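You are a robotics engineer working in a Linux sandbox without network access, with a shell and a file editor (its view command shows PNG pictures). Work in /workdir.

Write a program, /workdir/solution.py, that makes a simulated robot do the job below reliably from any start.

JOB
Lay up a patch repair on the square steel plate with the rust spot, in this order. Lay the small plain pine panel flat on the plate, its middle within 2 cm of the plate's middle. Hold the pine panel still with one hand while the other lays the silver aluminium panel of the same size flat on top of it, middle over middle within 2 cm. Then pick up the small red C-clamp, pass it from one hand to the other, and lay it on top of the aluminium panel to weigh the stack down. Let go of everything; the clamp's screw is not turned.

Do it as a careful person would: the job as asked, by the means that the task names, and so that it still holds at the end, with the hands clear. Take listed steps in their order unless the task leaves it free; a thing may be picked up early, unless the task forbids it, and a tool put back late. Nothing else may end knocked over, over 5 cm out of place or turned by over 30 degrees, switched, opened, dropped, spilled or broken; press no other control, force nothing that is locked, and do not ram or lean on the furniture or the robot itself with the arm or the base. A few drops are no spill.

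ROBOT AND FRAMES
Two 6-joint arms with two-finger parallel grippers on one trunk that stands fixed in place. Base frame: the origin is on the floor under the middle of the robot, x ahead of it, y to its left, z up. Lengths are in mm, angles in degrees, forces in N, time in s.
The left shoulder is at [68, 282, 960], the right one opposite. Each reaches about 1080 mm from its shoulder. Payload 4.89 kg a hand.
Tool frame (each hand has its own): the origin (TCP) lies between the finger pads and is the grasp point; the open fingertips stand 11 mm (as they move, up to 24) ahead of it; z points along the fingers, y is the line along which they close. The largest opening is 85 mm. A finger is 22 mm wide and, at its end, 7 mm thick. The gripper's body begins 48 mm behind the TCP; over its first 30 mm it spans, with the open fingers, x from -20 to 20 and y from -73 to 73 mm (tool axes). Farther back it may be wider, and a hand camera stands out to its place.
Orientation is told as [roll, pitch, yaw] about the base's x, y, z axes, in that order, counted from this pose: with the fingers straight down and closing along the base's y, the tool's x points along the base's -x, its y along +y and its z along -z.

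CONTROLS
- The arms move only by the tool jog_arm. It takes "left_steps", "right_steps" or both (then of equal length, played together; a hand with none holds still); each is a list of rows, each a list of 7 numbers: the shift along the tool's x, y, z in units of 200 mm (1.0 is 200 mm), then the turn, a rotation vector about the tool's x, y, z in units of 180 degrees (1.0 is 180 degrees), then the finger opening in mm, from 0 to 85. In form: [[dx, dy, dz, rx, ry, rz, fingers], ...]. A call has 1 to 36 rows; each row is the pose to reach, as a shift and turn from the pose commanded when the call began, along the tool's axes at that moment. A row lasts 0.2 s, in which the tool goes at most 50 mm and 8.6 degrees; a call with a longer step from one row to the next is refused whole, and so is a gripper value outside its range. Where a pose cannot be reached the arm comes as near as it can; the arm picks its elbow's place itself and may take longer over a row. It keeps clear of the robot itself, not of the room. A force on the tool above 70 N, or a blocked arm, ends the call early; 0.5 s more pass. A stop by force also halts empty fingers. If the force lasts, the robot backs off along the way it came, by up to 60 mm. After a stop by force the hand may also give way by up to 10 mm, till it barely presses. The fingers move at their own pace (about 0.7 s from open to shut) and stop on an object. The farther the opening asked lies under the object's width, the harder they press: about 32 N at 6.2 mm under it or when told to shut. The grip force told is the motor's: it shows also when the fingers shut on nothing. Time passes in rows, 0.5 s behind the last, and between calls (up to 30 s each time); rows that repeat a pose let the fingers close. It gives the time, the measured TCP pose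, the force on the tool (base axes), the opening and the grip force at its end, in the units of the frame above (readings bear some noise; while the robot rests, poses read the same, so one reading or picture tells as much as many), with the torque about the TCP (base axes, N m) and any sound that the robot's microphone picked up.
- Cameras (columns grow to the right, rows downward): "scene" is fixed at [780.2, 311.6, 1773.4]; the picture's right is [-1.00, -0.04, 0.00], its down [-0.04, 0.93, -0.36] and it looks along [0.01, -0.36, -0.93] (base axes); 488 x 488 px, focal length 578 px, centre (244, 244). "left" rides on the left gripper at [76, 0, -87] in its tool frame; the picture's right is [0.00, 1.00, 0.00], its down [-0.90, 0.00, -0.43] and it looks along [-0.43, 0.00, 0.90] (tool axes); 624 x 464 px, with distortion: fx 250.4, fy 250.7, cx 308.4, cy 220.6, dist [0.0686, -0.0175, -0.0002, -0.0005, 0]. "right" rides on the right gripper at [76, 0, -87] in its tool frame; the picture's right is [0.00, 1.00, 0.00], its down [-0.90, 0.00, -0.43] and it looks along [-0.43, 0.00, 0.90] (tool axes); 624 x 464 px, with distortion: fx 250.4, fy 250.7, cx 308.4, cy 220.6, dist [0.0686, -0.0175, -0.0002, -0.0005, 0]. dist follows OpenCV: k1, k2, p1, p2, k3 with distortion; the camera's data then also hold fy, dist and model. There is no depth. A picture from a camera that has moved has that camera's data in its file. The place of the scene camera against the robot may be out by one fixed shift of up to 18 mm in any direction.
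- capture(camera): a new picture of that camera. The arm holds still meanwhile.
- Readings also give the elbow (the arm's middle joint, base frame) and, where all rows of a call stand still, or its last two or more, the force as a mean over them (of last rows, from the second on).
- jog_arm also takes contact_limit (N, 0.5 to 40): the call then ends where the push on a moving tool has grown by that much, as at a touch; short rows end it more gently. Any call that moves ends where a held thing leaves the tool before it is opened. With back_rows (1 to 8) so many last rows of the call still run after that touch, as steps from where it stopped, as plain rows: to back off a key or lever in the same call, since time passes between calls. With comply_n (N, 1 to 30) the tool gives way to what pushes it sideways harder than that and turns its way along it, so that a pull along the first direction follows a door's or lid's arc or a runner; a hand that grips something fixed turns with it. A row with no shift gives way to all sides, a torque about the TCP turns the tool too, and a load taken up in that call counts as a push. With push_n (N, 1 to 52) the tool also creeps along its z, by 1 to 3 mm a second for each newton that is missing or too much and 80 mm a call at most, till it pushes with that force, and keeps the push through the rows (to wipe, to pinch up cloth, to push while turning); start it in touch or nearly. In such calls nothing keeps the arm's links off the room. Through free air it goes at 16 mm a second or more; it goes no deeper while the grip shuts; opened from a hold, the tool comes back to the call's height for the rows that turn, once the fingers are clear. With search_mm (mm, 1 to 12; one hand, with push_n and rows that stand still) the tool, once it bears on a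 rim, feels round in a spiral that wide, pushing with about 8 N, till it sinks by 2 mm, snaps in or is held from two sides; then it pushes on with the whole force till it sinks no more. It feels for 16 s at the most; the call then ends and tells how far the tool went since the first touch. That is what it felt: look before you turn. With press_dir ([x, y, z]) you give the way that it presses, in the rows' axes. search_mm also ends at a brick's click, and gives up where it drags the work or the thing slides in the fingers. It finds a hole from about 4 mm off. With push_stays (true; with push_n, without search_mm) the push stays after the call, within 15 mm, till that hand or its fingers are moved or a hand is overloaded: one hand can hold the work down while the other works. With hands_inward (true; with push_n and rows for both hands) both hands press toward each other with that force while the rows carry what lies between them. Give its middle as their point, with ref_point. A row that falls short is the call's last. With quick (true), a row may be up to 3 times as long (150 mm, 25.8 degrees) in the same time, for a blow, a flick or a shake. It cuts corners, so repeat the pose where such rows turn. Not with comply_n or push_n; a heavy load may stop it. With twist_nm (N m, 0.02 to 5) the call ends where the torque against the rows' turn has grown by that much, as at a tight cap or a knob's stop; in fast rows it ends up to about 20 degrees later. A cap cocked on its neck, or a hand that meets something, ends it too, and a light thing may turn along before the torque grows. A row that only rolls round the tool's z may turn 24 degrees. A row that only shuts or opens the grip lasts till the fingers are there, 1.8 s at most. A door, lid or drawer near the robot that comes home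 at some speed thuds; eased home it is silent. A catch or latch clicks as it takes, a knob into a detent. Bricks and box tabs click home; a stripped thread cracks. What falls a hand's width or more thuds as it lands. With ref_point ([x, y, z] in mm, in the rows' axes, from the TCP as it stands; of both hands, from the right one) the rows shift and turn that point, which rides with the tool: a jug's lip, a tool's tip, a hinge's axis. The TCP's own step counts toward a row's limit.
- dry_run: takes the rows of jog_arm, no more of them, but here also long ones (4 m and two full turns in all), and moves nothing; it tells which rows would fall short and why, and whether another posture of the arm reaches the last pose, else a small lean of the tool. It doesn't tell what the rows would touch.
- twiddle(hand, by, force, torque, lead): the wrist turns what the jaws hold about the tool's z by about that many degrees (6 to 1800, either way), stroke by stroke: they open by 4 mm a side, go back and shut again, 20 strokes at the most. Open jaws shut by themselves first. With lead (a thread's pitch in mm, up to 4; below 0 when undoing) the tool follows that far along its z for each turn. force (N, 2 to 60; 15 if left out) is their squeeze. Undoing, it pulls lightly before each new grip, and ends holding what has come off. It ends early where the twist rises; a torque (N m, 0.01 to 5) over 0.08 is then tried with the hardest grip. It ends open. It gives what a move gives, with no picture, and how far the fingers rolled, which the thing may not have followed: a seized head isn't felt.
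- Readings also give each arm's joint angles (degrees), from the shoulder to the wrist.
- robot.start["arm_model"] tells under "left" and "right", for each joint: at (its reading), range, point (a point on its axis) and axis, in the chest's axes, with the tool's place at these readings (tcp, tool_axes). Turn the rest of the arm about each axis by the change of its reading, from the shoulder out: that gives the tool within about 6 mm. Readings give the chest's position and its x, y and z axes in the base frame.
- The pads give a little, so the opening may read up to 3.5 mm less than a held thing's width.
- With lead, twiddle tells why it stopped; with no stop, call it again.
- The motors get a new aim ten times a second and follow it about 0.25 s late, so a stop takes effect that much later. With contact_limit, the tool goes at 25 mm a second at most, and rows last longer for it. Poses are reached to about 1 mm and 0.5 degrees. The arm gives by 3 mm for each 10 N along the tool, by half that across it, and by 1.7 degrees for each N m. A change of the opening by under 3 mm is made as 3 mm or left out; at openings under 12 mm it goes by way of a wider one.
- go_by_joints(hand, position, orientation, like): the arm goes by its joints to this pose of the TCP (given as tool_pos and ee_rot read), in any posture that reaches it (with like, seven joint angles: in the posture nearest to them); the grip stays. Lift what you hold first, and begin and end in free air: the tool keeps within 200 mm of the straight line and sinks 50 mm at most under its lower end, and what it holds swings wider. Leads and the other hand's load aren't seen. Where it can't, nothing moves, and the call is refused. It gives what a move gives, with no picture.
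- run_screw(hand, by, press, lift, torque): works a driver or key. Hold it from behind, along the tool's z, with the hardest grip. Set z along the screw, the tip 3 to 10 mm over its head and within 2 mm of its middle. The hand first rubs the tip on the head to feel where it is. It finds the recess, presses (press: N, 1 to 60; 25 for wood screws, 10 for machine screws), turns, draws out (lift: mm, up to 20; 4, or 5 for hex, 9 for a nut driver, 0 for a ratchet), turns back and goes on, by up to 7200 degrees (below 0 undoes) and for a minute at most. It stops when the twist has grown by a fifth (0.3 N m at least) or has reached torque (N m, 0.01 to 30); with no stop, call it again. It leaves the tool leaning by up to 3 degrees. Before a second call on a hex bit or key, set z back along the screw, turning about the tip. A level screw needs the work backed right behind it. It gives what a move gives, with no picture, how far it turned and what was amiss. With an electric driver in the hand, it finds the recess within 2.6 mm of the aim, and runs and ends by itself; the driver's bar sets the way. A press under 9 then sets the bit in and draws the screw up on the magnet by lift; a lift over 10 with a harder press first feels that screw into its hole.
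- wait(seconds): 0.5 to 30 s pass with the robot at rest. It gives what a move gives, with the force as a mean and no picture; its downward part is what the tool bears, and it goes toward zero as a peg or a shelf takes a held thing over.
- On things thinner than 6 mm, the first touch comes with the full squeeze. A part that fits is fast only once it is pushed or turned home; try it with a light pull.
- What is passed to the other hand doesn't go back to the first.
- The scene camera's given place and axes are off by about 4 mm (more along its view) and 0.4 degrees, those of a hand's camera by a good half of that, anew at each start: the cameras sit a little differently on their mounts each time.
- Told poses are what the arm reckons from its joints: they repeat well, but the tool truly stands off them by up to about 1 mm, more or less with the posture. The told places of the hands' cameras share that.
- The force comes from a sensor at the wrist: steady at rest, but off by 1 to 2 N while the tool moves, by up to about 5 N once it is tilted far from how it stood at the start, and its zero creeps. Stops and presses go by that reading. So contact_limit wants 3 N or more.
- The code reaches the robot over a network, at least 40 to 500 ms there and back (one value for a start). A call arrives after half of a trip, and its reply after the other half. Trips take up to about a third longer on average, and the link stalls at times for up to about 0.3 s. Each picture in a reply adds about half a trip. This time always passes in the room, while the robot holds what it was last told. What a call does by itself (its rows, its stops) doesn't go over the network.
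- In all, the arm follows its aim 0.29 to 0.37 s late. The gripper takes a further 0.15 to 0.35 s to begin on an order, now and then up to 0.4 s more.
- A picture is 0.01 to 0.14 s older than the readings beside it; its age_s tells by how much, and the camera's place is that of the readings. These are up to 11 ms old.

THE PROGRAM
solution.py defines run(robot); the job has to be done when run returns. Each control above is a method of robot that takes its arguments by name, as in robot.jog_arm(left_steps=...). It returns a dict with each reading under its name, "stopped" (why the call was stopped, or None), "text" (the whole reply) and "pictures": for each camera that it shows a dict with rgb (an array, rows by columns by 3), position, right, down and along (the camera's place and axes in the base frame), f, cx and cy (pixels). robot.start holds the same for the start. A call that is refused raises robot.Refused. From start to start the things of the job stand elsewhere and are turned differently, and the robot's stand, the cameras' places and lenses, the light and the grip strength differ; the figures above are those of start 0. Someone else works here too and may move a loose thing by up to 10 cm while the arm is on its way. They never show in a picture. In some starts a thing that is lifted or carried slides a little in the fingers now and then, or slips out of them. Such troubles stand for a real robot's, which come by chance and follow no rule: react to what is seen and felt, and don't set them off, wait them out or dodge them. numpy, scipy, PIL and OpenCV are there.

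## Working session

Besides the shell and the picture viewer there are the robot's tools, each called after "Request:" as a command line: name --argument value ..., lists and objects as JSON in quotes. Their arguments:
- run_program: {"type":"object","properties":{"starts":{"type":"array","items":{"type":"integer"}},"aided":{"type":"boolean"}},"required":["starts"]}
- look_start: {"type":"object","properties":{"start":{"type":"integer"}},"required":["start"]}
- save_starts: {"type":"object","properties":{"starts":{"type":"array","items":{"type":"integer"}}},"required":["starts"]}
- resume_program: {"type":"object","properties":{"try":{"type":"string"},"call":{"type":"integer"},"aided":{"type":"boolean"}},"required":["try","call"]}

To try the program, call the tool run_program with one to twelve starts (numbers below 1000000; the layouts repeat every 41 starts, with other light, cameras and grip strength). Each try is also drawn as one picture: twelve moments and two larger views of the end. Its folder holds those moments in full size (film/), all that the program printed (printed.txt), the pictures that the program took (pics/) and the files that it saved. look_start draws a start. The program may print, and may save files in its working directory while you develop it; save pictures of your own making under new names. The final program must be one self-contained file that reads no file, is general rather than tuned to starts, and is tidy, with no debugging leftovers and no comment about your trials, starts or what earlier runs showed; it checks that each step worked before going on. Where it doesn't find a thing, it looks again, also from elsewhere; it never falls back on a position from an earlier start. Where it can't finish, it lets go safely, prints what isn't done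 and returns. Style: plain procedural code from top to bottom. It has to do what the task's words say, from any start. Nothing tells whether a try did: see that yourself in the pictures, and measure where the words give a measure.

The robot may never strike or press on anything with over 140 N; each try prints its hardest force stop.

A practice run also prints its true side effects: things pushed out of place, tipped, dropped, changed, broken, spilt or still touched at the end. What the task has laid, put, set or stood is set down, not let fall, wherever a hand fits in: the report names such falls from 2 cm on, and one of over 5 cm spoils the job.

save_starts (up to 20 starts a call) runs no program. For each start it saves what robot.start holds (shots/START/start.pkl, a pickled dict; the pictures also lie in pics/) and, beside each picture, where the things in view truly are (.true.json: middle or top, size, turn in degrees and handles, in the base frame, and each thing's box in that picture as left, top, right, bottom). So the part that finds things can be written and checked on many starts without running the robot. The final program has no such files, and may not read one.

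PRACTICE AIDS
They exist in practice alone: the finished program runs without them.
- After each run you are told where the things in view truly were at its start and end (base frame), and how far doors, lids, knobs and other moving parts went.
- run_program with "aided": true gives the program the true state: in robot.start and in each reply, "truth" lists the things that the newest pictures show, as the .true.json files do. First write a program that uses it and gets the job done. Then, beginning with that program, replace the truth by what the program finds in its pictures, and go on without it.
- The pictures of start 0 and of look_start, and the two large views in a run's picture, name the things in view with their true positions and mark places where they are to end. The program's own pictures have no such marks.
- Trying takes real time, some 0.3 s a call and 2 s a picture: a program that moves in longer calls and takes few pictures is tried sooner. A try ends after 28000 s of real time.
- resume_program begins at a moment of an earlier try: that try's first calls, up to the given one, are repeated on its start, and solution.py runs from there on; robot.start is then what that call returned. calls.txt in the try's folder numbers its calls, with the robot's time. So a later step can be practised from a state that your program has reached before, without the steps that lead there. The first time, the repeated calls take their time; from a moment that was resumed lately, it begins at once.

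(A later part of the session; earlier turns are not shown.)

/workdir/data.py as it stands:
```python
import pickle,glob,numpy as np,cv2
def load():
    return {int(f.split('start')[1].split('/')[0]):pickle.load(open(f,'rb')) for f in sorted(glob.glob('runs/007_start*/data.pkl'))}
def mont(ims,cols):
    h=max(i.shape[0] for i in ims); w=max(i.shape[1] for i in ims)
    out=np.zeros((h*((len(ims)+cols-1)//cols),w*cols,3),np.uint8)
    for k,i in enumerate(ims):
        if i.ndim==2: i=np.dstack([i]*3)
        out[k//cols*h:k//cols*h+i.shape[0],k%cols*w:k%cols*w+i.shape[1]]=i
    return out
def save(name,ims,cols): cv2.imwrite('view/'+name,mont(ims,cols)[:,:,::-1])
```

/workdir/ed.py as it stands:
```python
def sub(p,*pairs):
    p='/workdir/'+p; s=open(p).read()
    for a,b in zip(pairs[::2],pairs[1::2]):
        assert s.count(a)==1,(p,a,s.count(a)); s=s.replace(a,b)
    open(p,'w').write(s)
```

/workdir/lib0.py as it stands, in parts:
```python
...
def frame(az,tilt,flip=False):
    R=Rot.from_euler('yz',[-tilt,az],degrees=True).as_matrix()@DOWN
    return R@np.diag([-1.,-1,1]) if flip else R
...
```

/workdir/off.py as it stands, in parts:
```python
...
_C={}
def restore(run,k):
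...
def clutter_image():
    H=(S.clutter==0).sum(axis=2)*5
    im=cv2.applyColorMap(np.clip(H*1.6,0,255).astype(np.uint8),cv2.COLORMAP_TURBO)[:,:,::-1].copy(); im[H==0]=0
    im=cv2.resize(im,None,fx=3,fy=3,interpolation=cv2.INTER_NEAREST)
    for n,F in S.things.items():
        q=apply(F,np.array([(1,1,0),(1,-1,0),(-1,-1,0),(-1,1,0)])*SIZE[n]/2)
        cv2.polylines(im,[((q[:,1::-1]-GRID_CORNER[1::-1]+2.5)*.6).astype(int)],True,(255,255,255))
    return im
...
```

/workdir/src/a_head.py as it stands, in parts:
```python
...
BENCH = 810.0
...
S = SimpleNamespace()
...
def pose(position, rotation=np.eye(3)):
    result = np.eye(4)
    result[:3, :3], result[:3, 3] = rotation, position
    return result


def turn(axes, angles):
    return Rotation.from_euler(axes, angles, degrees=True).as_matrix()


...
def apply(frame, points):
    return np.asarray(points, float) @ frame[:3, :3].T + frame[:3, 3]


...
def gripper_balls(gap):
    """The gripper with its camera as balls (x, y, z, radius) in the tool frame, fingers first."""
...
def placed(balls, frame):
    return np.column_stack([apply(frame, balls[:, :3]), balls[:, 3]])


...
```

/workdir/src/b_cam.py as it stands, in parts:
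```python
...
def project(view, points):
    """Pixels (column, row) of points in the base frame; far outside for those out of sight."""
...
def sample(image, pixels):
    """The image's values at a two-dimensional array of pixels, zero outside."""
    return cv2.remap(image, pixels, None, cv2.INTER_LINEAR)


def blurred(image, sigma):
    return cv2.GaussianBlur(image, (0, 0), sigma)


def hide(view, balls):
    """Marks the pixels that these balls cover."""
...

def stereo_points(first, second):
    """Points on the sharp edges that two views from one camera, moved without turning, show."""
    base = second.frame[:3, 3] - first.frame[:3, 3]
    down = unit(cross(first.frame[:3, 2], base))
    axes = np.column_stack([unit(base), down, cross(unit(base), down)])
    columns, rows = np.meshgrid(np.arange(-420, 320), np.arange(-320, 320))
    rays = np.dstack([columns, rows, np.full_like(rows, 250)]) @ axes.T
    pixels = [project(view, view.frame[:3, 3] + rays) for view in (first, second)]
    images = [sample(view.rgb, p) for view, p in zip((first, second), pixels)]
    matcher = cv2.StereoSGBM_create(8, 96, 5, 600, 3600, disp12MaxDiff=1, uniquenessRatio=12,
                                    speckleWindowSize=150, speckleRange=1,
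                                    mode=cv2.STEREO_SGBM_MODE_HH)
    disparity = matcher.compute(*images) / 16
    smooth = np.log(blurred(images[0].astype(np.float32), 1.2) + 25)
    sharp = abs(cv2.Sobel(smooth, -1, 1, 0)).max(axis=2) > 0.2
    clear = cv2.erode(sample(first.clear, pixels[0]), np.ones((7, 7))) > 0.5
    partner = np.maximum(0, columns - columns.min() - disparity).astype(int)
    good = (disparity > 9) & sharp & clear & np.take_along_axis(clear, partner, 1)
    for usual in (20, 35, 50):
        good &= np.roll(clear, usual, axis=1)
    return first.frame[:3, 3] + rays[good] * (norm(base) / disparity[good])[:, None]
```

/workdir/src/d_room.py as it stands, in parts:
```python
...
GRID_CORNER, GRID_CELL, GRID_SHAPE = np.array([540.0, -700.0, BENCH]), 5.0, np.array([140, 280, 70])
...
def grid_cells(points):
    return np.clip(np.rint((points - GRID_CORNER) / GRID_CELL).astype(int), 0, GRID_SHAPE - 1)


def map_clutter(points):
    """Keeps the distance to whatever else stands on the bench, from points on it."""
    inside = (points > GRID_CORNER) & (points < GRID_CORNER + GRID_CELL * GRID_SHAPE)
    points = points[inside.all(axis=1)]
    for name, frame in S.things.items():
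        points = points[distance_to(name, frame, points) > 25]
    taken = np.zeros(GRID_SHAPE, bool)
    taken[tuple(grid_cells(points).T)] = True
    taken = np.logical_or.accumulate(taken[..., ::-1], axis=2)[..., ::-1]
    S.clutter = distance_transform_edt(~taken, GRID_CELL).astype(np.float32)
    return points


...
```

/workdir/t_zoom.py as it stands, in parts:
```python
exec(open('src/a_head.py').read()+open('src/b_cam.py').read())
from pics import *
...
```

Request:
run_program --starts '[0,3,5,22,26,34,52,56]' --aided true

```text
start 0: the program ran to its end; ended at 28 s after 30 calls; force stops 0; side effects: none; picture: runs/015_start0/film.png
truly, at the start (base frame, mm): pine cleat middle [790.0, -144.0, 820.0], turned 0.0 degrees; hitch plate middle [833.0, -11.0, 816.0], turned 166.0 degrees; aluminium spacer middle [1055.0, -77.0, 820.0], turned 0.0 degrees; C-clamp middle [802.0, 182.0, 818.0], turned 62.0 degrees; pipe coupling middle [875.0, 380.0, 832.0], turned -107.0 degrees; screw assortment box middle [1005.0, 174.0, 855.0], turned 8.0 degrees; shade cloth roll middle [985.0, 630.0, 1023.0], turned 5.0 degrees
truly, at the end (base frame, mm): pine cleat middle [790.0, -144.0, 820.0], turned 0.0 degrees; hitch plate middle [833.0, -11.0, 816.0], turned 166.0 degrees; aluminium spacer middle [1055.0, -77.0, 820.0], turned 0.0 degrees; C-clamp middle [802.0, 182.0, 818.0], turned 62.0 degrees; pipe coupling middle [875.0, 380.0, 832.0], turned -107.0 degrees; terminal board middle [1080.0, -170.0, 824.0], turned -90.0 degrees
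mount [ 0.1 -2.2  0.5]
mount [-0.2  0.9  2.4]
Traceback (most recent call last):
  File "solution.py", line 1276, in run
    try: _run(_R(robot))
         ~~~~^^^^^^^^^^^
  File "solution.py", line 1196, in run
    points = survey()
  File "solution.py", line 1293, in survey
    raise RuntimeError('collected')
RuntimeError: collected

END t 28 cpu 1 pics 14

start 3: the program ran to its end; ended at 28 s after 30 calls; force stops 0; side effects: none; picture: runs/015_start3/film.png
truly, at the start (base frame, mm): pine cleat middle [780.0, -230.0, 820.0], turned 0.0 degrees; hitch plate middle [882.0, -80.0, 816.0], turned -167.0 degrees; aluminium spacer middle [745.0, -339.0, 820.0], turned 0.0 degrees; C-clamp middle [734.0, 43.0, 818.0], turned -16.0 degrees; screw assortment box middle [955.0, 174.0, 855.0], turned 8.0 degrees; pipe coupling middle [825.0, 380.0, 832.0], turned -107.0 degrees
truly, at the end (base frame, mm): pine cleat middle [780.0, -230.0, 820.0], turned 0.0 degrees; hitch plate middle [882.0, -80.0, 816.0], turned -167.0 degrees; aluminium spacer middle [745.0, -339.0, 820.0], turned 0.0 degrees; C-clamp middle [734.0, 43.0, 818.0], turned -16.0 degrees; pipe coupling middle [825.0, 380.0, 832.0], turned -107.0 degrees; terminal board middle [1030.0, -170.0, 824.0], turned -90.0 degrees; soldering station switch middle [1110.0, -184.0, 853.0], turned to -0.0 degrees (shut 0.0, open 50.0)
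truly, parts that move: soldering station switch turns from 0 (shut) to 50 (open) degrees: -0 at the start, -0 to -0 on the way, -0 at the end
mount [ 1.8 -0.2  1.1]
mount [-0.1  1.8  2.4]
Traceback (most recent call last):
  File "solution.py", line 1276, in run
    try: _run(_R(robot))
         ~~~~^^^^^^^^^^^
  File "solution.py", line 1196, in run
    points = survey()
  File "solution.py", line 1293, in survey
    raise RuntimeError('collected')
RuntimeError: collected

END t 28 cpu 1 pics 14

start 5: the program ran to its end; ended at 30 s after 30 calls; force stops 0; side effects: none; picture: runs/015_start5/film.png
truly, at the start (base frame, mm): pine cleat middle [873.0, -198.0, 820.0], turned 0.0 degrees; hitch plate middle [1029.0, -84.0, 816.0], turned 94.0 degrees; aluminium spacer middle [743.0, -411.0, 820.0], turned 0.0 degrees; C-clamp middle [801.0, 202.0, 818.0], turned 0.0 degrees; pipe coupling middle [825.0, 330.0, 832.0], turned -107.0 degrees; screw assortment box middle [955.0, 124.0, 855.0], turned 8.0 degrees
truly, at the end (base frame, mm): pine cleat middle [873.0, -198.0, 820.0], turned 0.0 degrees; hitch plate middle [1029.0, -84.0, 816.0], turned 94.0 degrees; aluminium spacer middle [743.0, -411.0, 820.0], turned 0.0 degrees; C-clamp middle [801.0, 202.0, 818.0], turned 0.0 degrees; pipe coupling middle [825.0, 330.0, 832.0], turned -107.0 degrees; terminal board middle [1030.0, -220.0, 824.0], turned -90.0 degrees; shade cloth roll middle [935.0, 580.0, 1023.0], turned 5.0 degrees; quench tray middle [825.0, 635.0, 832.0], turned 8.0 degrees; soldering station switch middle [1110.0, -234.0, 853.0], turned to -0.0 degrees (shut 0.0, open 50.0)
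truly, parts that move: soldering station switch turns from 0 (shut) to 50 (open) degrees: -0 at the start, -0 to -0 on the way, -0 at the end
mount [ 2.6 -1.6  1.8]
mount [-0.6  0.2  4.9]
Traceback (most recent call last):
  File "solution.py", line 1276, in run
    try: _run(_R(robot))
         ~~~~^^^^^^^^^^^
  File "solution.py", line 1196, in run
    points = survey()
  File "solution.py", line 1293, in survey
    raise RuntimeError('collected')
RuntimeError: collected

END t 30 cpu 1 pics 14

start 22: the program ran to its end; ended at 27 s after 30 calls; force stops 0; side effects: none; picture: runs/015_start22/film.png
truly, at the start (base frame, mm): pine cleat middle [928.0, -247.0, 820.0], turned 0.0 degrees; hitch plate middle [769.0, 0.0, 816.0], turned 171.0 degrees; aluminium spacer middle [812.0, -276.0, 820.0], turned 0.0 degrees; C-clamp middle [962.0, 49.0, 818.0], turned 51.0 degrees
truly, at the end (base frame, mm): pine cleat middle [928.0, -247.0, 820.0], turned 0.0 degrees; hitch plate middle [769.0, 0.0, 816.0], turned 171.0 degrees; aluminium spacer middle [812.0, -276.0, 820.0], turned 0.0 degrees; C-clamp middle [962.0, 49.0, 818.0], turned 51.0 degrees; pipe coupling middle [825.0, 380.0, 832.0], turned -107.0 degrees; terminal board middle [1030.0, -170.0, 824.0], turned -90.0 degrees; soldering station switch middle [1110.0, -184.0, 853.0], turned to -0.0 degrees (shut 0.0, open 50.0); screw assortment box middle [955.0, 174.0, 855.0], turned 8.0 degrees
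truly, parts that move: soldering station switch turns from 0 (shut) to 50 (open) degrees: -0 at the start, -0 to -0 on the way, -0 at the end
mount [ 1.9 -0.4 -2. ]
mount [-0.2 -0.1  0.1]
Traceback (most recent call last):
  File "solution.py", line 1276, in run
    try: _run(_R(robot))
         ~~~~^^^^^^^^^^^
  File "solution.py", line 1196, in run
    points = survey()
  File "solution.py", line 1293, in survey
    raise RuntimeError('collected')
RuntimeError: collected

END t 27 cpu 1 pics 14

start 26: the program ran to its end; ended at 29 s after 30 calls; force stops 0; side effects: none; picture: runs/015_start26/film.png
truly, at the start (base frame, mm): pine cleat middle [777.0, -447.0, 820.0], turned 0.0 degrees; hitch plate middle [973.0, -76.0, 816.0], turned -86.0 degrees; aluminium spacer middle [831.0, -223.0, 820.0], turned 0.0 degrees; C-clamp middle [822.0, 86.0, 818.0], turned -167.0 degrees; drill battery A middle [1025.0, -520.0, 838.0], turned -90.0 degrees; screw assortment box middle [955.0, 124.0, 855.0], turned 8.0 degrees
truly, at the end (base frame, mm): pine cleat middle [777.0, -447.0, 820.0], turned 0.0 degrees; hitch plate middle [973.0, -76.0, 816.0], turned -86.0 degrees; aluminium spacer middle [831.0, -223.0, 820.0], turned 0.0 degrees; C-clamp middle [822.0, 86.0, 818.0], turned -167.0 degrees; pipe coupling middle [825.0, 330.0, 832.0], turned -107.0 degrees; terminal board middle [1030.0, -220.0, 824.0], turned -90.0 degrees; shade cloth roll middle [935.0, 580.0, 1023.0], turned 5.0 degrees; quench tray middle [825.0, 635.0, 832.0], turned 8.0 degrees; soldering station switch middle [1110.0, -234.0, 853.0], turned to -0.0 degrees (shut 0.0, open 50.0)
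truly, parts that move: soldering station switch turns from 0 (shut) to 50 (open) degrees: -0 at the start, -0 to -0 on the way, -0 at the end
mount [-1.1 -0.2 -0.8]
mount [ 0.  -0.8  2.9]
Traceback (most recent call last):
  File "solution.py", line 1276, in run
    try: _run(_R(robot))
         ~~~~^^^^^^^^^^^
  File "solution.py", line 1196, in run
    points = survey()
  File "solution.py", line 1293, in survey
    raise RuntimeError('collected')
RuntimeError: collected

END t 29 cpu 1 pics 14

start 34: the program ran to its end; ended at 32 s after 30 calls; force stops 0; side effects: none; picture: runs/015_start34/film.png
truly, at the start (base frame, mm): pine cleat middle [766.0, -324.0, 820.0], turned 0.0 degrees; hitch plate middle [988.0, -13.0, 816.0], turned 12.0 degrees; aluminium spacer middle [721.0, -255.0, 820.0], turned 0.0 degrees; C-clamp middle [761.0, 71.0, 818.0], turned -41.0 degrees; screw assortment box middle [905.0, 174.0, 855.0], turned 8.0 degrees; pipe coupling middle [775.0, 380.0, 832.0], turned -107.0 degrees
truly, at the end (base frame, mm): pine cleat middle [766.0, -324.0, 820.0], turned 0.0 degrees; hitch plate middle [988.0, -13.0, 816.0], turned 12.0 degrees; aluminium spacer middle [721.0, -255.0, 820.0], turned 0.0 degrees; C-clamp middle [761.0, 71.0, 818.0], turned -41.0 degrees; pipe coupling middle [775.0, 380.0, 832.0], turned -107.0 degrees; terminal board middle [980.0, -170.0, 824.0], turned -90.0 degrees; soldering station switch middle [1060.0, -184.0, 853.0], turned to -0.0 degrees (shut 0.0, open 50.0); screw assortment box middle [905.0, 174.0, 855.0], turned 8.0 degrees; soldering iron middle [1095.0, -316.0, 860.0], turned -90.0 degrees; shade cloth roll middle [885.0, 630.0, 1023.0], turned 5.0 degrees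; drill battery A middle [975.0, -470.0, 838.0], turned -90.0 degrees
truly, parts that move: soldering station switch turns from 0 (shut) to 50 (open) degrees: -0 at the start, -0 to -0 on the way, -0 at the end
mount [-0.6  0.5 -0.6]
mount [ 2.  -1.1 -4.8]
Traceback (most recent call last):
  File "solution.py", line 1276, in run
    try: _run(_R(robot))
         ~~~~^^^^^^^^^^^
  File "solution.py", line 1196, in run
    points = survey()
  File "solution.py", line 1293, in survey
    raise RuntimeError('collected')
RuntimeError: collected

END t 31 cpu 1 pics 14

start 52: the program ran to its end; ended at 31 s after 30 calls; force stops 0; side effects: none; picture: runs/015_start52/film.png
truly, at the start (base frame, mm): pine cleat middle [690.0, 71.0, 820.0], turned 0.0 degrees; hitch plate middle [1024.0, 33.0, 816.0], turned -30.0 degrees; aluminium spacer middle [731.0, -255.0, 820.0], turned 0.0 degrees; C-clamp middle [701.0, 249.0, 818.0], turned -151.0 degrees; pipe coupling middle [775.0, 430.0, 832.0], turned -107.0 degrees; screw assortment box middle [905.0, 224.0, 855.0], turned 8.0 degrees; shade cloth roll middle [885.0, 680.0, 1023.0], turned 5.0 degrees; quench tray middle [775.0, 735.0, 832.0], turned 8.0 degrees; box middle [1090.0, 420.0, 905.0], turned -90.0 degrees; grey stone grinder switch middle [905.0, 718.0, 843.0], turned to -0.0 degrees (shut 0.0, open 50.0); window film roll middle [1010.0, 680.0, 1041.0], turned 7.0 degrees
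truly, at the end (base frame, mm): pine cleat middle [690.0, 71.0, 820.0], turned 0.0 degrees; hitch plate middle [1024.0, 33.0, 816.0], turned -30.0 degrees; aluminium spacer middle [731.0, -255.0, 820.0], turned 0.0 degrees; C-clamp middle [701.0, 249.0, 818.0], turned -151.0 degrees; pipe coupling middle [775.0, 430.0, 832.0], turned -107.0 degrees; terminal board middle [980.0, -120.0, 824.0], turned -90.0 degrees; screw assortment box middle [905.0, 224.0, 855.0], turned 8.0 degrees; soldering iron middle [1095.0, -266.0, 860.0], turned -90.0 degrees; soldering station switch middle [1060.0, -134.0, 853.0], turned to -0.0 degrees (shut 0.0, open 50.0); drill battery A middle [975.0, -420.0, 838.0], turned -90.0 degrees
truly, parts that move: grey stone grinder switch turns from 0 (shut) to 50 (open) degrees: -0 at the start, -0 to -0 on the way, -0 at the end; soldering station switch turns from 0 (shut) to 50 (open) degrees: -0 at the start, -0 to -0 on the way, -0 at the end
mount [-1.2  0.2  3.1]
mount [ 0.8 -2.1  0.4]
Traceback (most recent call last):
  File "solution.py", line 1276, in run
    try: _run(_R(robot))
         ~~~~^^^^^^^^^^^
  File "solution.py", line 1196, in run
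    points = survey()
  File "solution.py", line 1293, in survey
    raise RuntimeError('collected')
RuntimeError: collected

END t 30 cpu 1 pics 14

start 56: the program ran to its end; ended at 29 s after 30 calls; force stops 0; side effects: none; picture: runs/015_start56/film.png
truly, at the start (base frame, mm): pine cleat middle [674.0, -36.0, 820.0], turned 0.0 degrees; hitch plate middle [1014.0, -71.0, 816.0], turned 115.0 degrees; aluminium spacer middle [714.0, -317.0, 820.0], turned 0.0 degrees; C-clamp middle [849.0, -20.0, 818.0], turned -156.0 degrees; pipe coupling middle [775.0, 330.0, 832.0], turned -107.0 degrees; screw assortment box middle [905.0, 124.0, 855.0], turned 8.0 degrees; shade cloth roll middle [885.0, 580.0, 1023.0], turned 5.0 degrees; box middle [1090.0, 320.0, 905.0], turned -90.0 degrees
truly, at the end (base frame, mm): pine cleat middle [674.0, -36.0, 820.0], turned 0.0 degrees; hitch plate middle [1014.0, -71.0, 816.0], turned 115.0 degrees; aluminium spacer middle [714.0, -317.0, 820.0], turned 0.0 degrees; C-clamp middle [849.0, -20.0, 818.0], turned -156.0 degrees; pipe coupling middle [775.0, 330.0, 832.0], turned -107.0 degrees; terminal board middle [980.0, -220.0, 824.0], turned -90.0 degrees; shade cloth roll middle [885.0, 580.0, 1023.0], turned 5.0 degrees; soldering station switch middle [1060.0, -234.0, 853.0], turned to -0.0 degrees (shut 0.0, open 50.0); quench tray middle [775.0, 635.0, 832.0], turned 8.0 degrees; soldering iron middle [1095.0, -366.0, 860.0], turned -90.0 degrees; screw assortment box middle [905.0, 124.0, 855.0], turned 8.0 degrees; grinding wheel middle [990.0, 481.0, 917.0], turned to 0.0 degrees (shut 0.0, open 360.0)
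truly, parts that move: grinding wheel turns from 0 (shut) to 360 (open) degrees: 0 at the start, 0 to 0 on the way, 0 at the end; soldering station switch turns from 0 (shut) to 50 (open) degrees: -0 at the start, -0 to -0 on the way, -0 at the end
mount [-2.6 -0.4  0. ]
mount [0.  0.5 2.2]
Traceback (most recent call last):
  File "solution.py", line 1276, in run
    try: _run(_R(robot))
         ~~~~^^^^^^^^^^^
  File "solution.py", line 1196, in run
    points = survey()
  File "solution.py", line 1293, in survey
    raise RuntimeError('collected')
RuntimeError: collected

END t 29 cpu 1 pics 14
```

```bash
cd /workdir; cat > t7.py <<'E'
from off import *
def sweep(first, others):
    columns, rows = np.meshgrid(np.arange(-270, 270, 1.5), np.arange(-195, 215, 1.5))
    rays = np.dstack([columns / 250, rows / 250, np.ones_like(rows)]) @ first.frame[:3, :3].T
    eye, depths = first.frame[:3, 3], 1 / np.linspace(1 / 1000, 1 / 130, 80)
    def details(view):
        logs = np.log(view.rgb.astype(np.float32) + 25)
        return np.dstack([blurred(logs, 0.9) - blurred(logs, 3.5), view.clear])
    own = sample(details(first), project(first, eye + rays))
    energy = blurred((own[..., :3] ** 2).sum(axis=2), 2)
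    costs = np.zeros((len(depths), *rows.shape), np.float32)
    for other in others:
        image = details(other)
        for cost, depth in zip(costs, depths):
            seen = sample(image, project(other, eye + depth * rays))
            differ = blurred(((seen - own)[..., :3] ** 2).sum(axis=2), 2)
            both = energy + blurred((seen[..., :3] ** 2).sum(axis=2), 2) + NOISE
            cost += np.where(seen[..., 3] > 0.99, np.minimum(differ / both, 1), HID) / len(others)
    best = costs.argmin(axis=0)
    rival = np.where(abs(np.arange(len(depths))[:, None, None] - best) > 3, costs, 1).min(axis=0)
    low = costs.min(axis=0)
    sharp = blurred((own[..., :3] ** 2).sum(axis=2), 1) > 0.6 * energy
    good = (own[..., 3] > 0.99) & (low < LOW) & (rival > low + MARG) & (energy > EN) & sharp
    return eye + rays[good] * depths[best[good], None], good
NOISE,HID,LOW,MARG,EN=0.0005,0.4,0.3,0.12,0.001
def load(run,ks):
    vs=[]
    for k in ks:
        e,v=restore(run,k); hide(v,placed(gripper_balls(0),e['tools'][e['cam']])); vs.append(v)
    return vs,e
if __name__=='__main__':
    ims=[]
    for run in sys.argv[2:]:
        P=[]
        for b in (1,8):
            b+=int(sys.argv[1]); vs,e=load('015_start'+run+'/',(b+1,b,b+2)) if 0 else load(f'/workdir/runs/015_start{run}/log.pkl',(b+1,b,b+2))
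            t0=time.time(); p,good=sweep(vs[0],vs[1:]); print(len(p),round(time.time()-t0,1)); P.append(p)
            im=vs[0].rgb.copy(); im[vs[0].clear<.5]//=2; q=p[p[:,2]>BENCH+24]
            col=cv2.applyColorMap(np.clip((q[:,2]-BENCH)*1.0,0,255).astype(np.uint8)[:,None],cv2.COLORMAP_TURBO)[:,0,::-1]
            px=project(vs[0],q).round().astype(int); im[px[:,1].clip(0,463),px[:,0].clip(0,623)]=col; ims.append(im)
        p=np.vstack(P); p=p[p[:,2]>BENCH+24]; p=p[cKDTree(p).query_ball_point(p,8,return_length=True)>=6]
        S.things={}; map_clutter(p); ims.append(np.vstack([cv2.resize(clutter_image(),(624,312)),np.zeros((152,624,3),np.uint8)]))
    save('a.png',ims,3)
E
OMP_NUM_THREADS=1 python3 t7.py 3 3 56
```

```text
23252 1.7
23588 1.5
22319 1.5
22864 1.6
```

View /workdir/view/a.png

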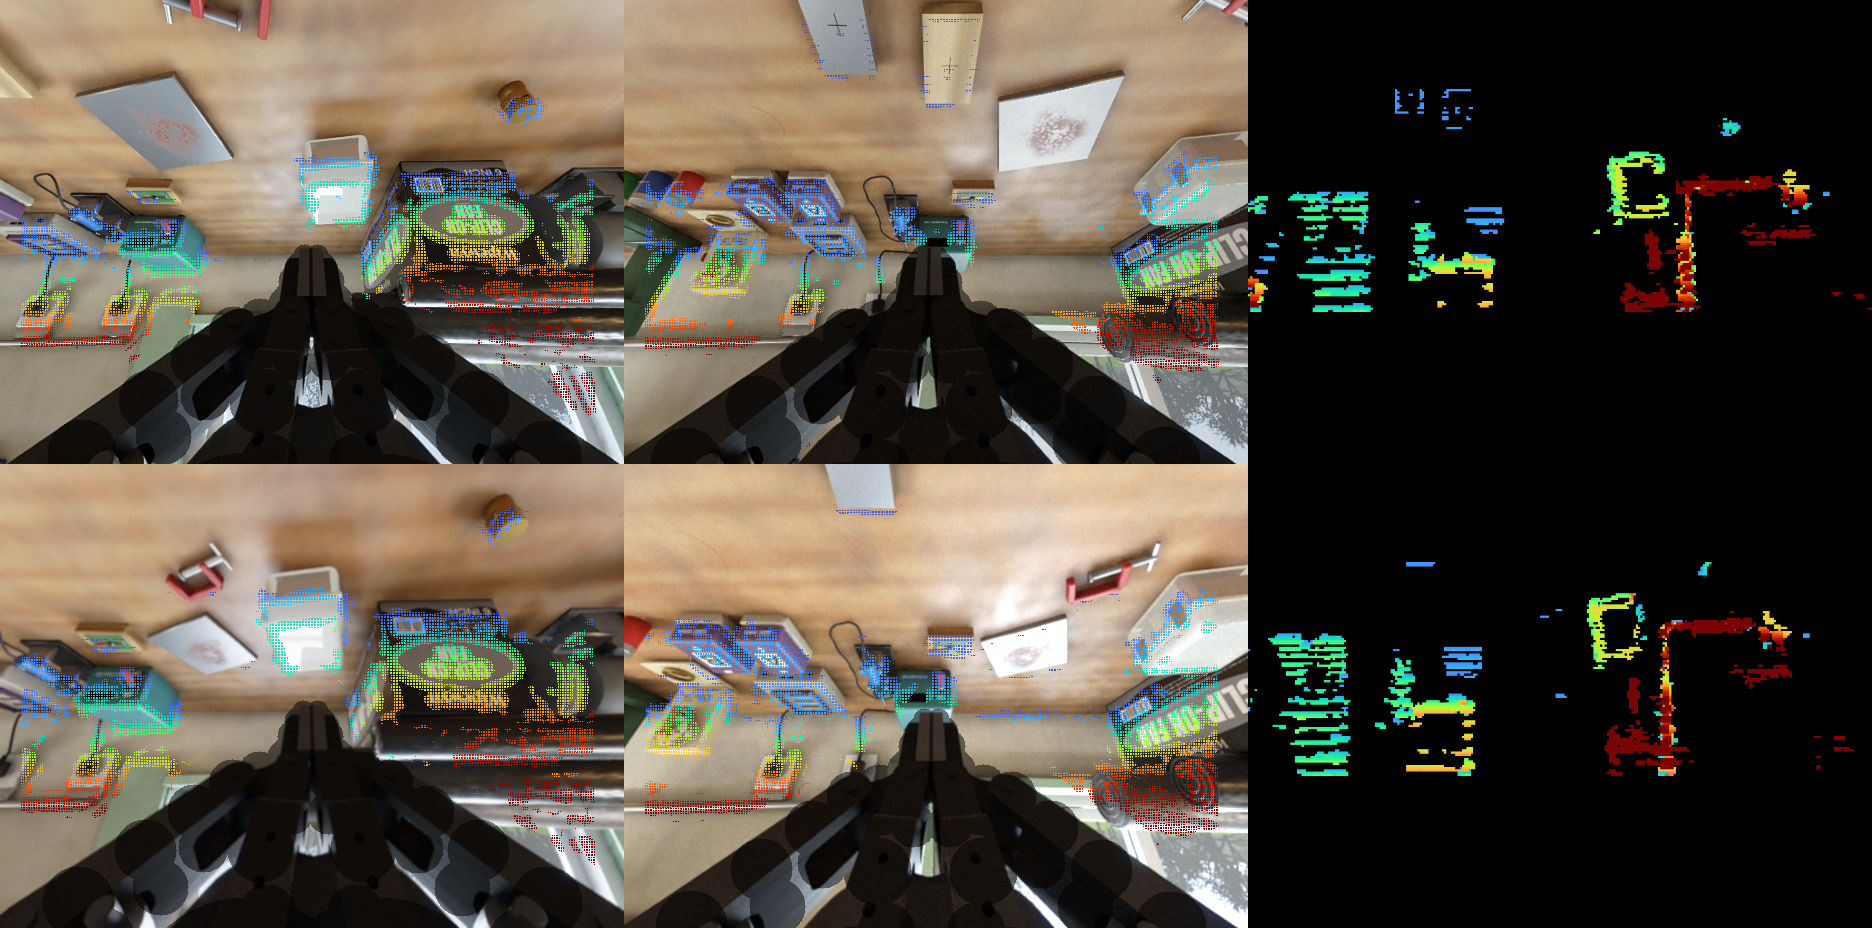

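```bash
cd /workdir && python3 - <<'E'
from ed import sub
s=open('src/b_cam.py').read()
i=s.index('def stereo_points')
s=s[:i]+'''def stereo_points(first, others):
    """Points on what the first view shows sharply, at the depth where the other views agree best."""
    def details(view):
        logs = np.log(view.rgb.astype(np.float32) + 25)
        return np.dstack([blurred(logs, 0.9) - blurred(logs, 3.5), view.clear])

    def energy(image, sigma=2):
        return blurred((image[..., :3] ** 2).sum(axis=2), sigma)

    columns, rows = np.meshgrid(np.arange(-1.1, 1.1, 0.006), np.arange(-0.82, 0.8, 0.006))
    rays = np.dstack([columns, rows, np.ones_like(rows)]) @ first.frame[:3, :3].T
    eye, nearness = first.frame[:3, 3], np.linspace(1 / 1000, 1 / 130, 80)
    own = sample(details(first), project(first, eye + rays))
    strength, costs = energy(own), np.zeros((len(nearness), *rows.shape), np.float32)
    for other in others:
        image = details(other)
        for cost, near in zip(costs, nearness):
            seen = sample(image, project(other, eye + rays / near))
            misfit = energy(seen - own) / (strength + energy(seen) + 0.0005)
            cost += np.where(seen[..., 3] > 0.99, np.minimum(misfit, 1), 0.4) / len(others)
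    best = costs[1:-1].argmin(axis=0) + 1
    before, least, after = [np.take_along_axis(costs, best[None] + k, 0)[0] for k in (-1, 0, 1)]
    rival = np.where(abs(np.arange(len(nearness))[:, None, None] - best) > 3, costs, 1).min(axis=0)
    good = (own[..., 3] > 0.99) & (least < np.minimum(0.3, rival - 0.12))
    good &= (strength > 0.0006) & (energy(own, 1) > 0.6 * strength)
    best = best + np.clip((before - after) / (2 * (before + after - 2 * least) + 1e-6), -0.5, 0.5)
    return eye + rays[good] / np.interp(best[good], range(len(nearness)), nearness)[:, None]
'''
open('src/b_cam.py','w').write(s)
E
cat > t7.py <<'E'
from off import *
OB={'screw':((955,174,855),(130,103,90),8),'carton':((1140,370,905),(380,170,190),0),'roll':((935,630,1023),(46,740,46),5),'roll2':((1060,630,1041),(81,840,81),7),
    'coup':((825,380,832),(30,30,44),0),'term':((1030,-170,824),(56,80,28),0),'batt':((1025,-470,838),(100,68,56),0),'batt2':((1025,-565,838),(100,68,56),0)}
def load(run,ks):
    vs=[]
    for k in ks:
        e,v=restore(run,k); hide(v,placed(gripper_balls(0),e['tools'][e['cam']])); vs.append(v)
    return vs,e
ims=[]
for run in sys.argv[2:]:
    P=[]; path=f'/workdir/runs/015_start{run}/log.pkl'
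    for b in (1,8):
        b+=int(sys.argv[1]); vs,e=load(path,(b+1,b,b+2)); P.append(stereo_points(vs[0],vs[1:]))
    import off
    T={t['name']:t for e in off._C[path][0] for t in e['all']}
    o=np.array(T['screw assortment box']['centre'])-(955,174,855)
    p=np.vstack(P); p=p[p[:,2]>BENCH+22]; p=p[cKDTree(p).query_ball_point(p,8,return_length=True)>=6]
    S.things={n:pose(t['centre'],turn('z',t['yaw'])) for e in off._C[path][0] for n,t in e['truth'].items()}
    p=map_clutter(p); d=np.full(len(p),999.); out=[]
    for n,(c,s,y) in OB.items():
        F=pose(o+c,turn('z',y)); d=np.minimum(d,norm(np.maximum(abs((p-F[:3,3])@F[:3,:3])-np.array(s)/2,0),axis=1))
        # how deep can a ball of radius 40 with 8 mm of believed room reach into the true box
        g=apply(F,np.array(list(product(*[np.arange(-x/2-40,x/2+41,8) for x in s])))); g=g[(g[:,0]<1100)&(g[:,1]<520)&(g[:,2]>BENCH+40)]
        true=norm(np.maximum(abs((g-F[:3,3])@F[:3,:3])-np.array(s)/2,0),axis=1)-40
        free=S.clutter[tuple(grid_cells(g).T)]-40>8
        front=(g[:,0]<o[0]+c[0]-s[0]/2+30)|(g[:,1]<o[1]+c[1]-s[1]/2+20)&(n!='batt2')|(n in('screw','coup','term'))
        out.append('%s %d'%(n,min(9,true[free&front].min(initial=9))))
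    bad=p[(d>25)&(p[:,0]<1020+o[0])&(p[:,1]<440+o[1])&(p[:,1]>-560)]
    print(run,*out,'false',len(bad),np.unique((bad/40).round()*40,axis=0).astype(int).tolist()[:4])
    ims.append(cv2.resize(clutter_image(),(624,312)))
save('a.png',ims,3)
E
export OMP_NUM_THREADS=1; python3 t7.py 0 0 3 5 22 26 34 52 56; echo; python3 t7.py 3 0 3 5 22 26 34 52 56
```

```text
0 screw -18 carton -40 roll -40 roll2 -40 coup 1 term -1 batt 0 batt2 0 false 61 [[720, -360, 880], [720, -280, 880], [720, 280, 880], [840, 360, 1040]]
3 screw -10 carton -40 roll -40 roll2 -40 coup 0 term -13 batt -7 batt2 0 false 44 [[680, 0, 840], [680, 240, 840], [680, 280, 840], [1000, -320, 840]]
5 screw -21 carton -40 roll -40 roll2 -40 coup 0 term -18 batt -7 batt2 -6 false 84 [[640, -160, 920], [640, -120, 920], [680, -160, 920], [680, -120, 920]]
22 screw -10 carton -40 roll -40 roll2 -40 coup -1 term -18 batt -7 batt2 -6 false 26 [[640, 240, 920], [920, -40, 1080], [1000, -320, 840]]
26 screw -23 carton -40 roll -40 roll2 -40 coup 0 term -1 batt -4 batt2 0 false 91 [[680, -40, 840], [680, 0, 840], [680, 160, 840], [680, 200, 840]]
34 screw -16 carton -40 roll -40 roll2 -40 coup -5 term -18 batt -6 batt2 0 false 21 [[880, 280, 1000], [960, -320, 840]]
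52 screw -18 carton -40 roll -40 roll2 -40 coup -1 term -4 batt -2 batt2 0 false 58 [[960, -280, 840], [960, -40, 1040], [960, -40, 1080]]
56 screw -40 carton -40 roll -40 roll2 -40 coup -7 term -8 batt -4 batt2 0 false 25 [[920, -40, 1080], [920, 280, 1080], [920, 280, 1120], [960, -360, 840]]

0 screw -10 carton -22 roll -31 roll2 -40 coup 0 term -2 batt -3 batt2 -5 false 11 [[1040, -320, 840], [1080, -320, 840]]
3 screw -10 carton -30 roll -24 roll2 -32 coup 2 term -2 batt -7 batt2 0 false 9 [[1000, -320, 840]]
5 screw -10 carton -30 roll -37 roll2 -40 coup 0 term 2 batt -2 batt2 0 false 0 []
22 screw -12 carton -30 roll -21 roll2 -32 coup 0 term -2 batt -7 batt2 -3 false 14 [[920, 440, 1120], [960, 440, 1120], [1000, -320, 840]]
26 screw -10 carton -22 roll -40 roll2 -40 coup -1 term 0 batt -6 batt2 0 false 0 []
34 screw -12 carton -30 roll -40 roll2 -40 coup -5 term -18 batt -6 batt2 0 false 51 [[760, 240, 1040], [760, 240, 1080], [920, -320, 840], [960, -320, 840]]
52 screw -18 carton -30 roll -40 roll2 -40 coup -19 term -2 batt -5 batt2 0 false 25 [[960, -280, 840]]
56 screw -4 carton -38 roll -40 roll2 -40 coup 0 term -1 batt -2 batt2 0 false 31 [[800, 320, 1040], [840, 160, 920], [960, -360, 840]]
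```

```bash
cd /workdir && python3 - <<'E'
from ed import sub
sub('src/b_cam.py','np.linspace(1 / 1000, 1 / 130, 80)','np.linspace(1 / 1000, 1 / 175, 64)',
'''    return eye + rays[good] / np.interp(best[good], range(len(nearness)), nearness)[:, None]
''','''    cells = np.column_stack([*np.nonzero(good), 4 * best[good]])
    good[good] = cKDTree(cells).query_ball_point(cells, 6, return_length=True) >= 14
    return eye + rays[good] / np.interp(best[good], range(len(nearness)), nearness)[:, None]
''')
sub('src/d_room.py','''    taken = np.zeros(GRID_SHAPE, bool)
    taken[tuple(grid_cells(points).T)] = True
    taken = np.logical_or.accumulate(taken[..., ::-1], axis=2)[..., ::-1]
    S.clutter = distance_transform_edt(~taken, GRID_CELL).astype(np.float32)
''','''    cells, heights = grid_cells(points), np.full(GRID_SHAPE[:2], -1, np.float32)
    np.maximum.at(heights, tuple(cells[:, :2].T), cells[:, 2])
    # Blank faces give no points, and what lies on top of a tall thing is seen only in part.
    heights = cv2.morphologyEx(heights, cv2.MORPH_CLOSE, np.ones((23, 23)))
    heights += np.maximum(0, heights - 130 / GRID_CELL) / 2
    S.clutter = distance_transform_edt(np.arange(GRID_SHAPE[2]) > heights[..., None], GRID_CELL)
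''')
sub('t7.py','; p=p[cKDTree(p).query_ball_point(p,8,return_length=True)>=6]','','(p[:,1]>-560)]','(p[:,1]>-560)&~((p[:,0]>980+o[0])&(p[:,2]<860))]')
E
export OMP_NUM_THREADS=1; python3 t7.py 3 0 3 5 22 26 34 52 56
```

```text
0 screw -10 carton 9 roll 0 roll2 -40 coup 0 term -2 batt -2 batt2 0 false 0 []
3 screw -7 carton -14 roll -8 roll2 -32 coup 2 term 2 batt -1 batt2 3 false 0 []
5 screw -10 carton 7 roll -23 roll2 -40 coup 0 term 3 batt -2 batt2 0 false 0 []
22 screw -11 carton -22 roll -8 roll2 -32 coup 2 term 2 batt -4 batt2 -4 false 0 []
26 screw -4 carton 9 roll -31 roll2 -40 coup 0 term 0 batt -1 batt2 0 false 0 []
34 screw -12 carton -14 roll -40 roll2 -32 coup 0 term -2 batt -4 batt2 5 false 2 [[920, 80, 840]]
52 screw -13 carton -25 roll -40 roll2 -40 coup -19 term -1 batt -1 batt2 0 false 0 []
56 screw -4 carton -22 roll -40 roll2 -40 coup 0 term 4 batt -2 batt2 3 false 8 [[840, 160, 920]]
```

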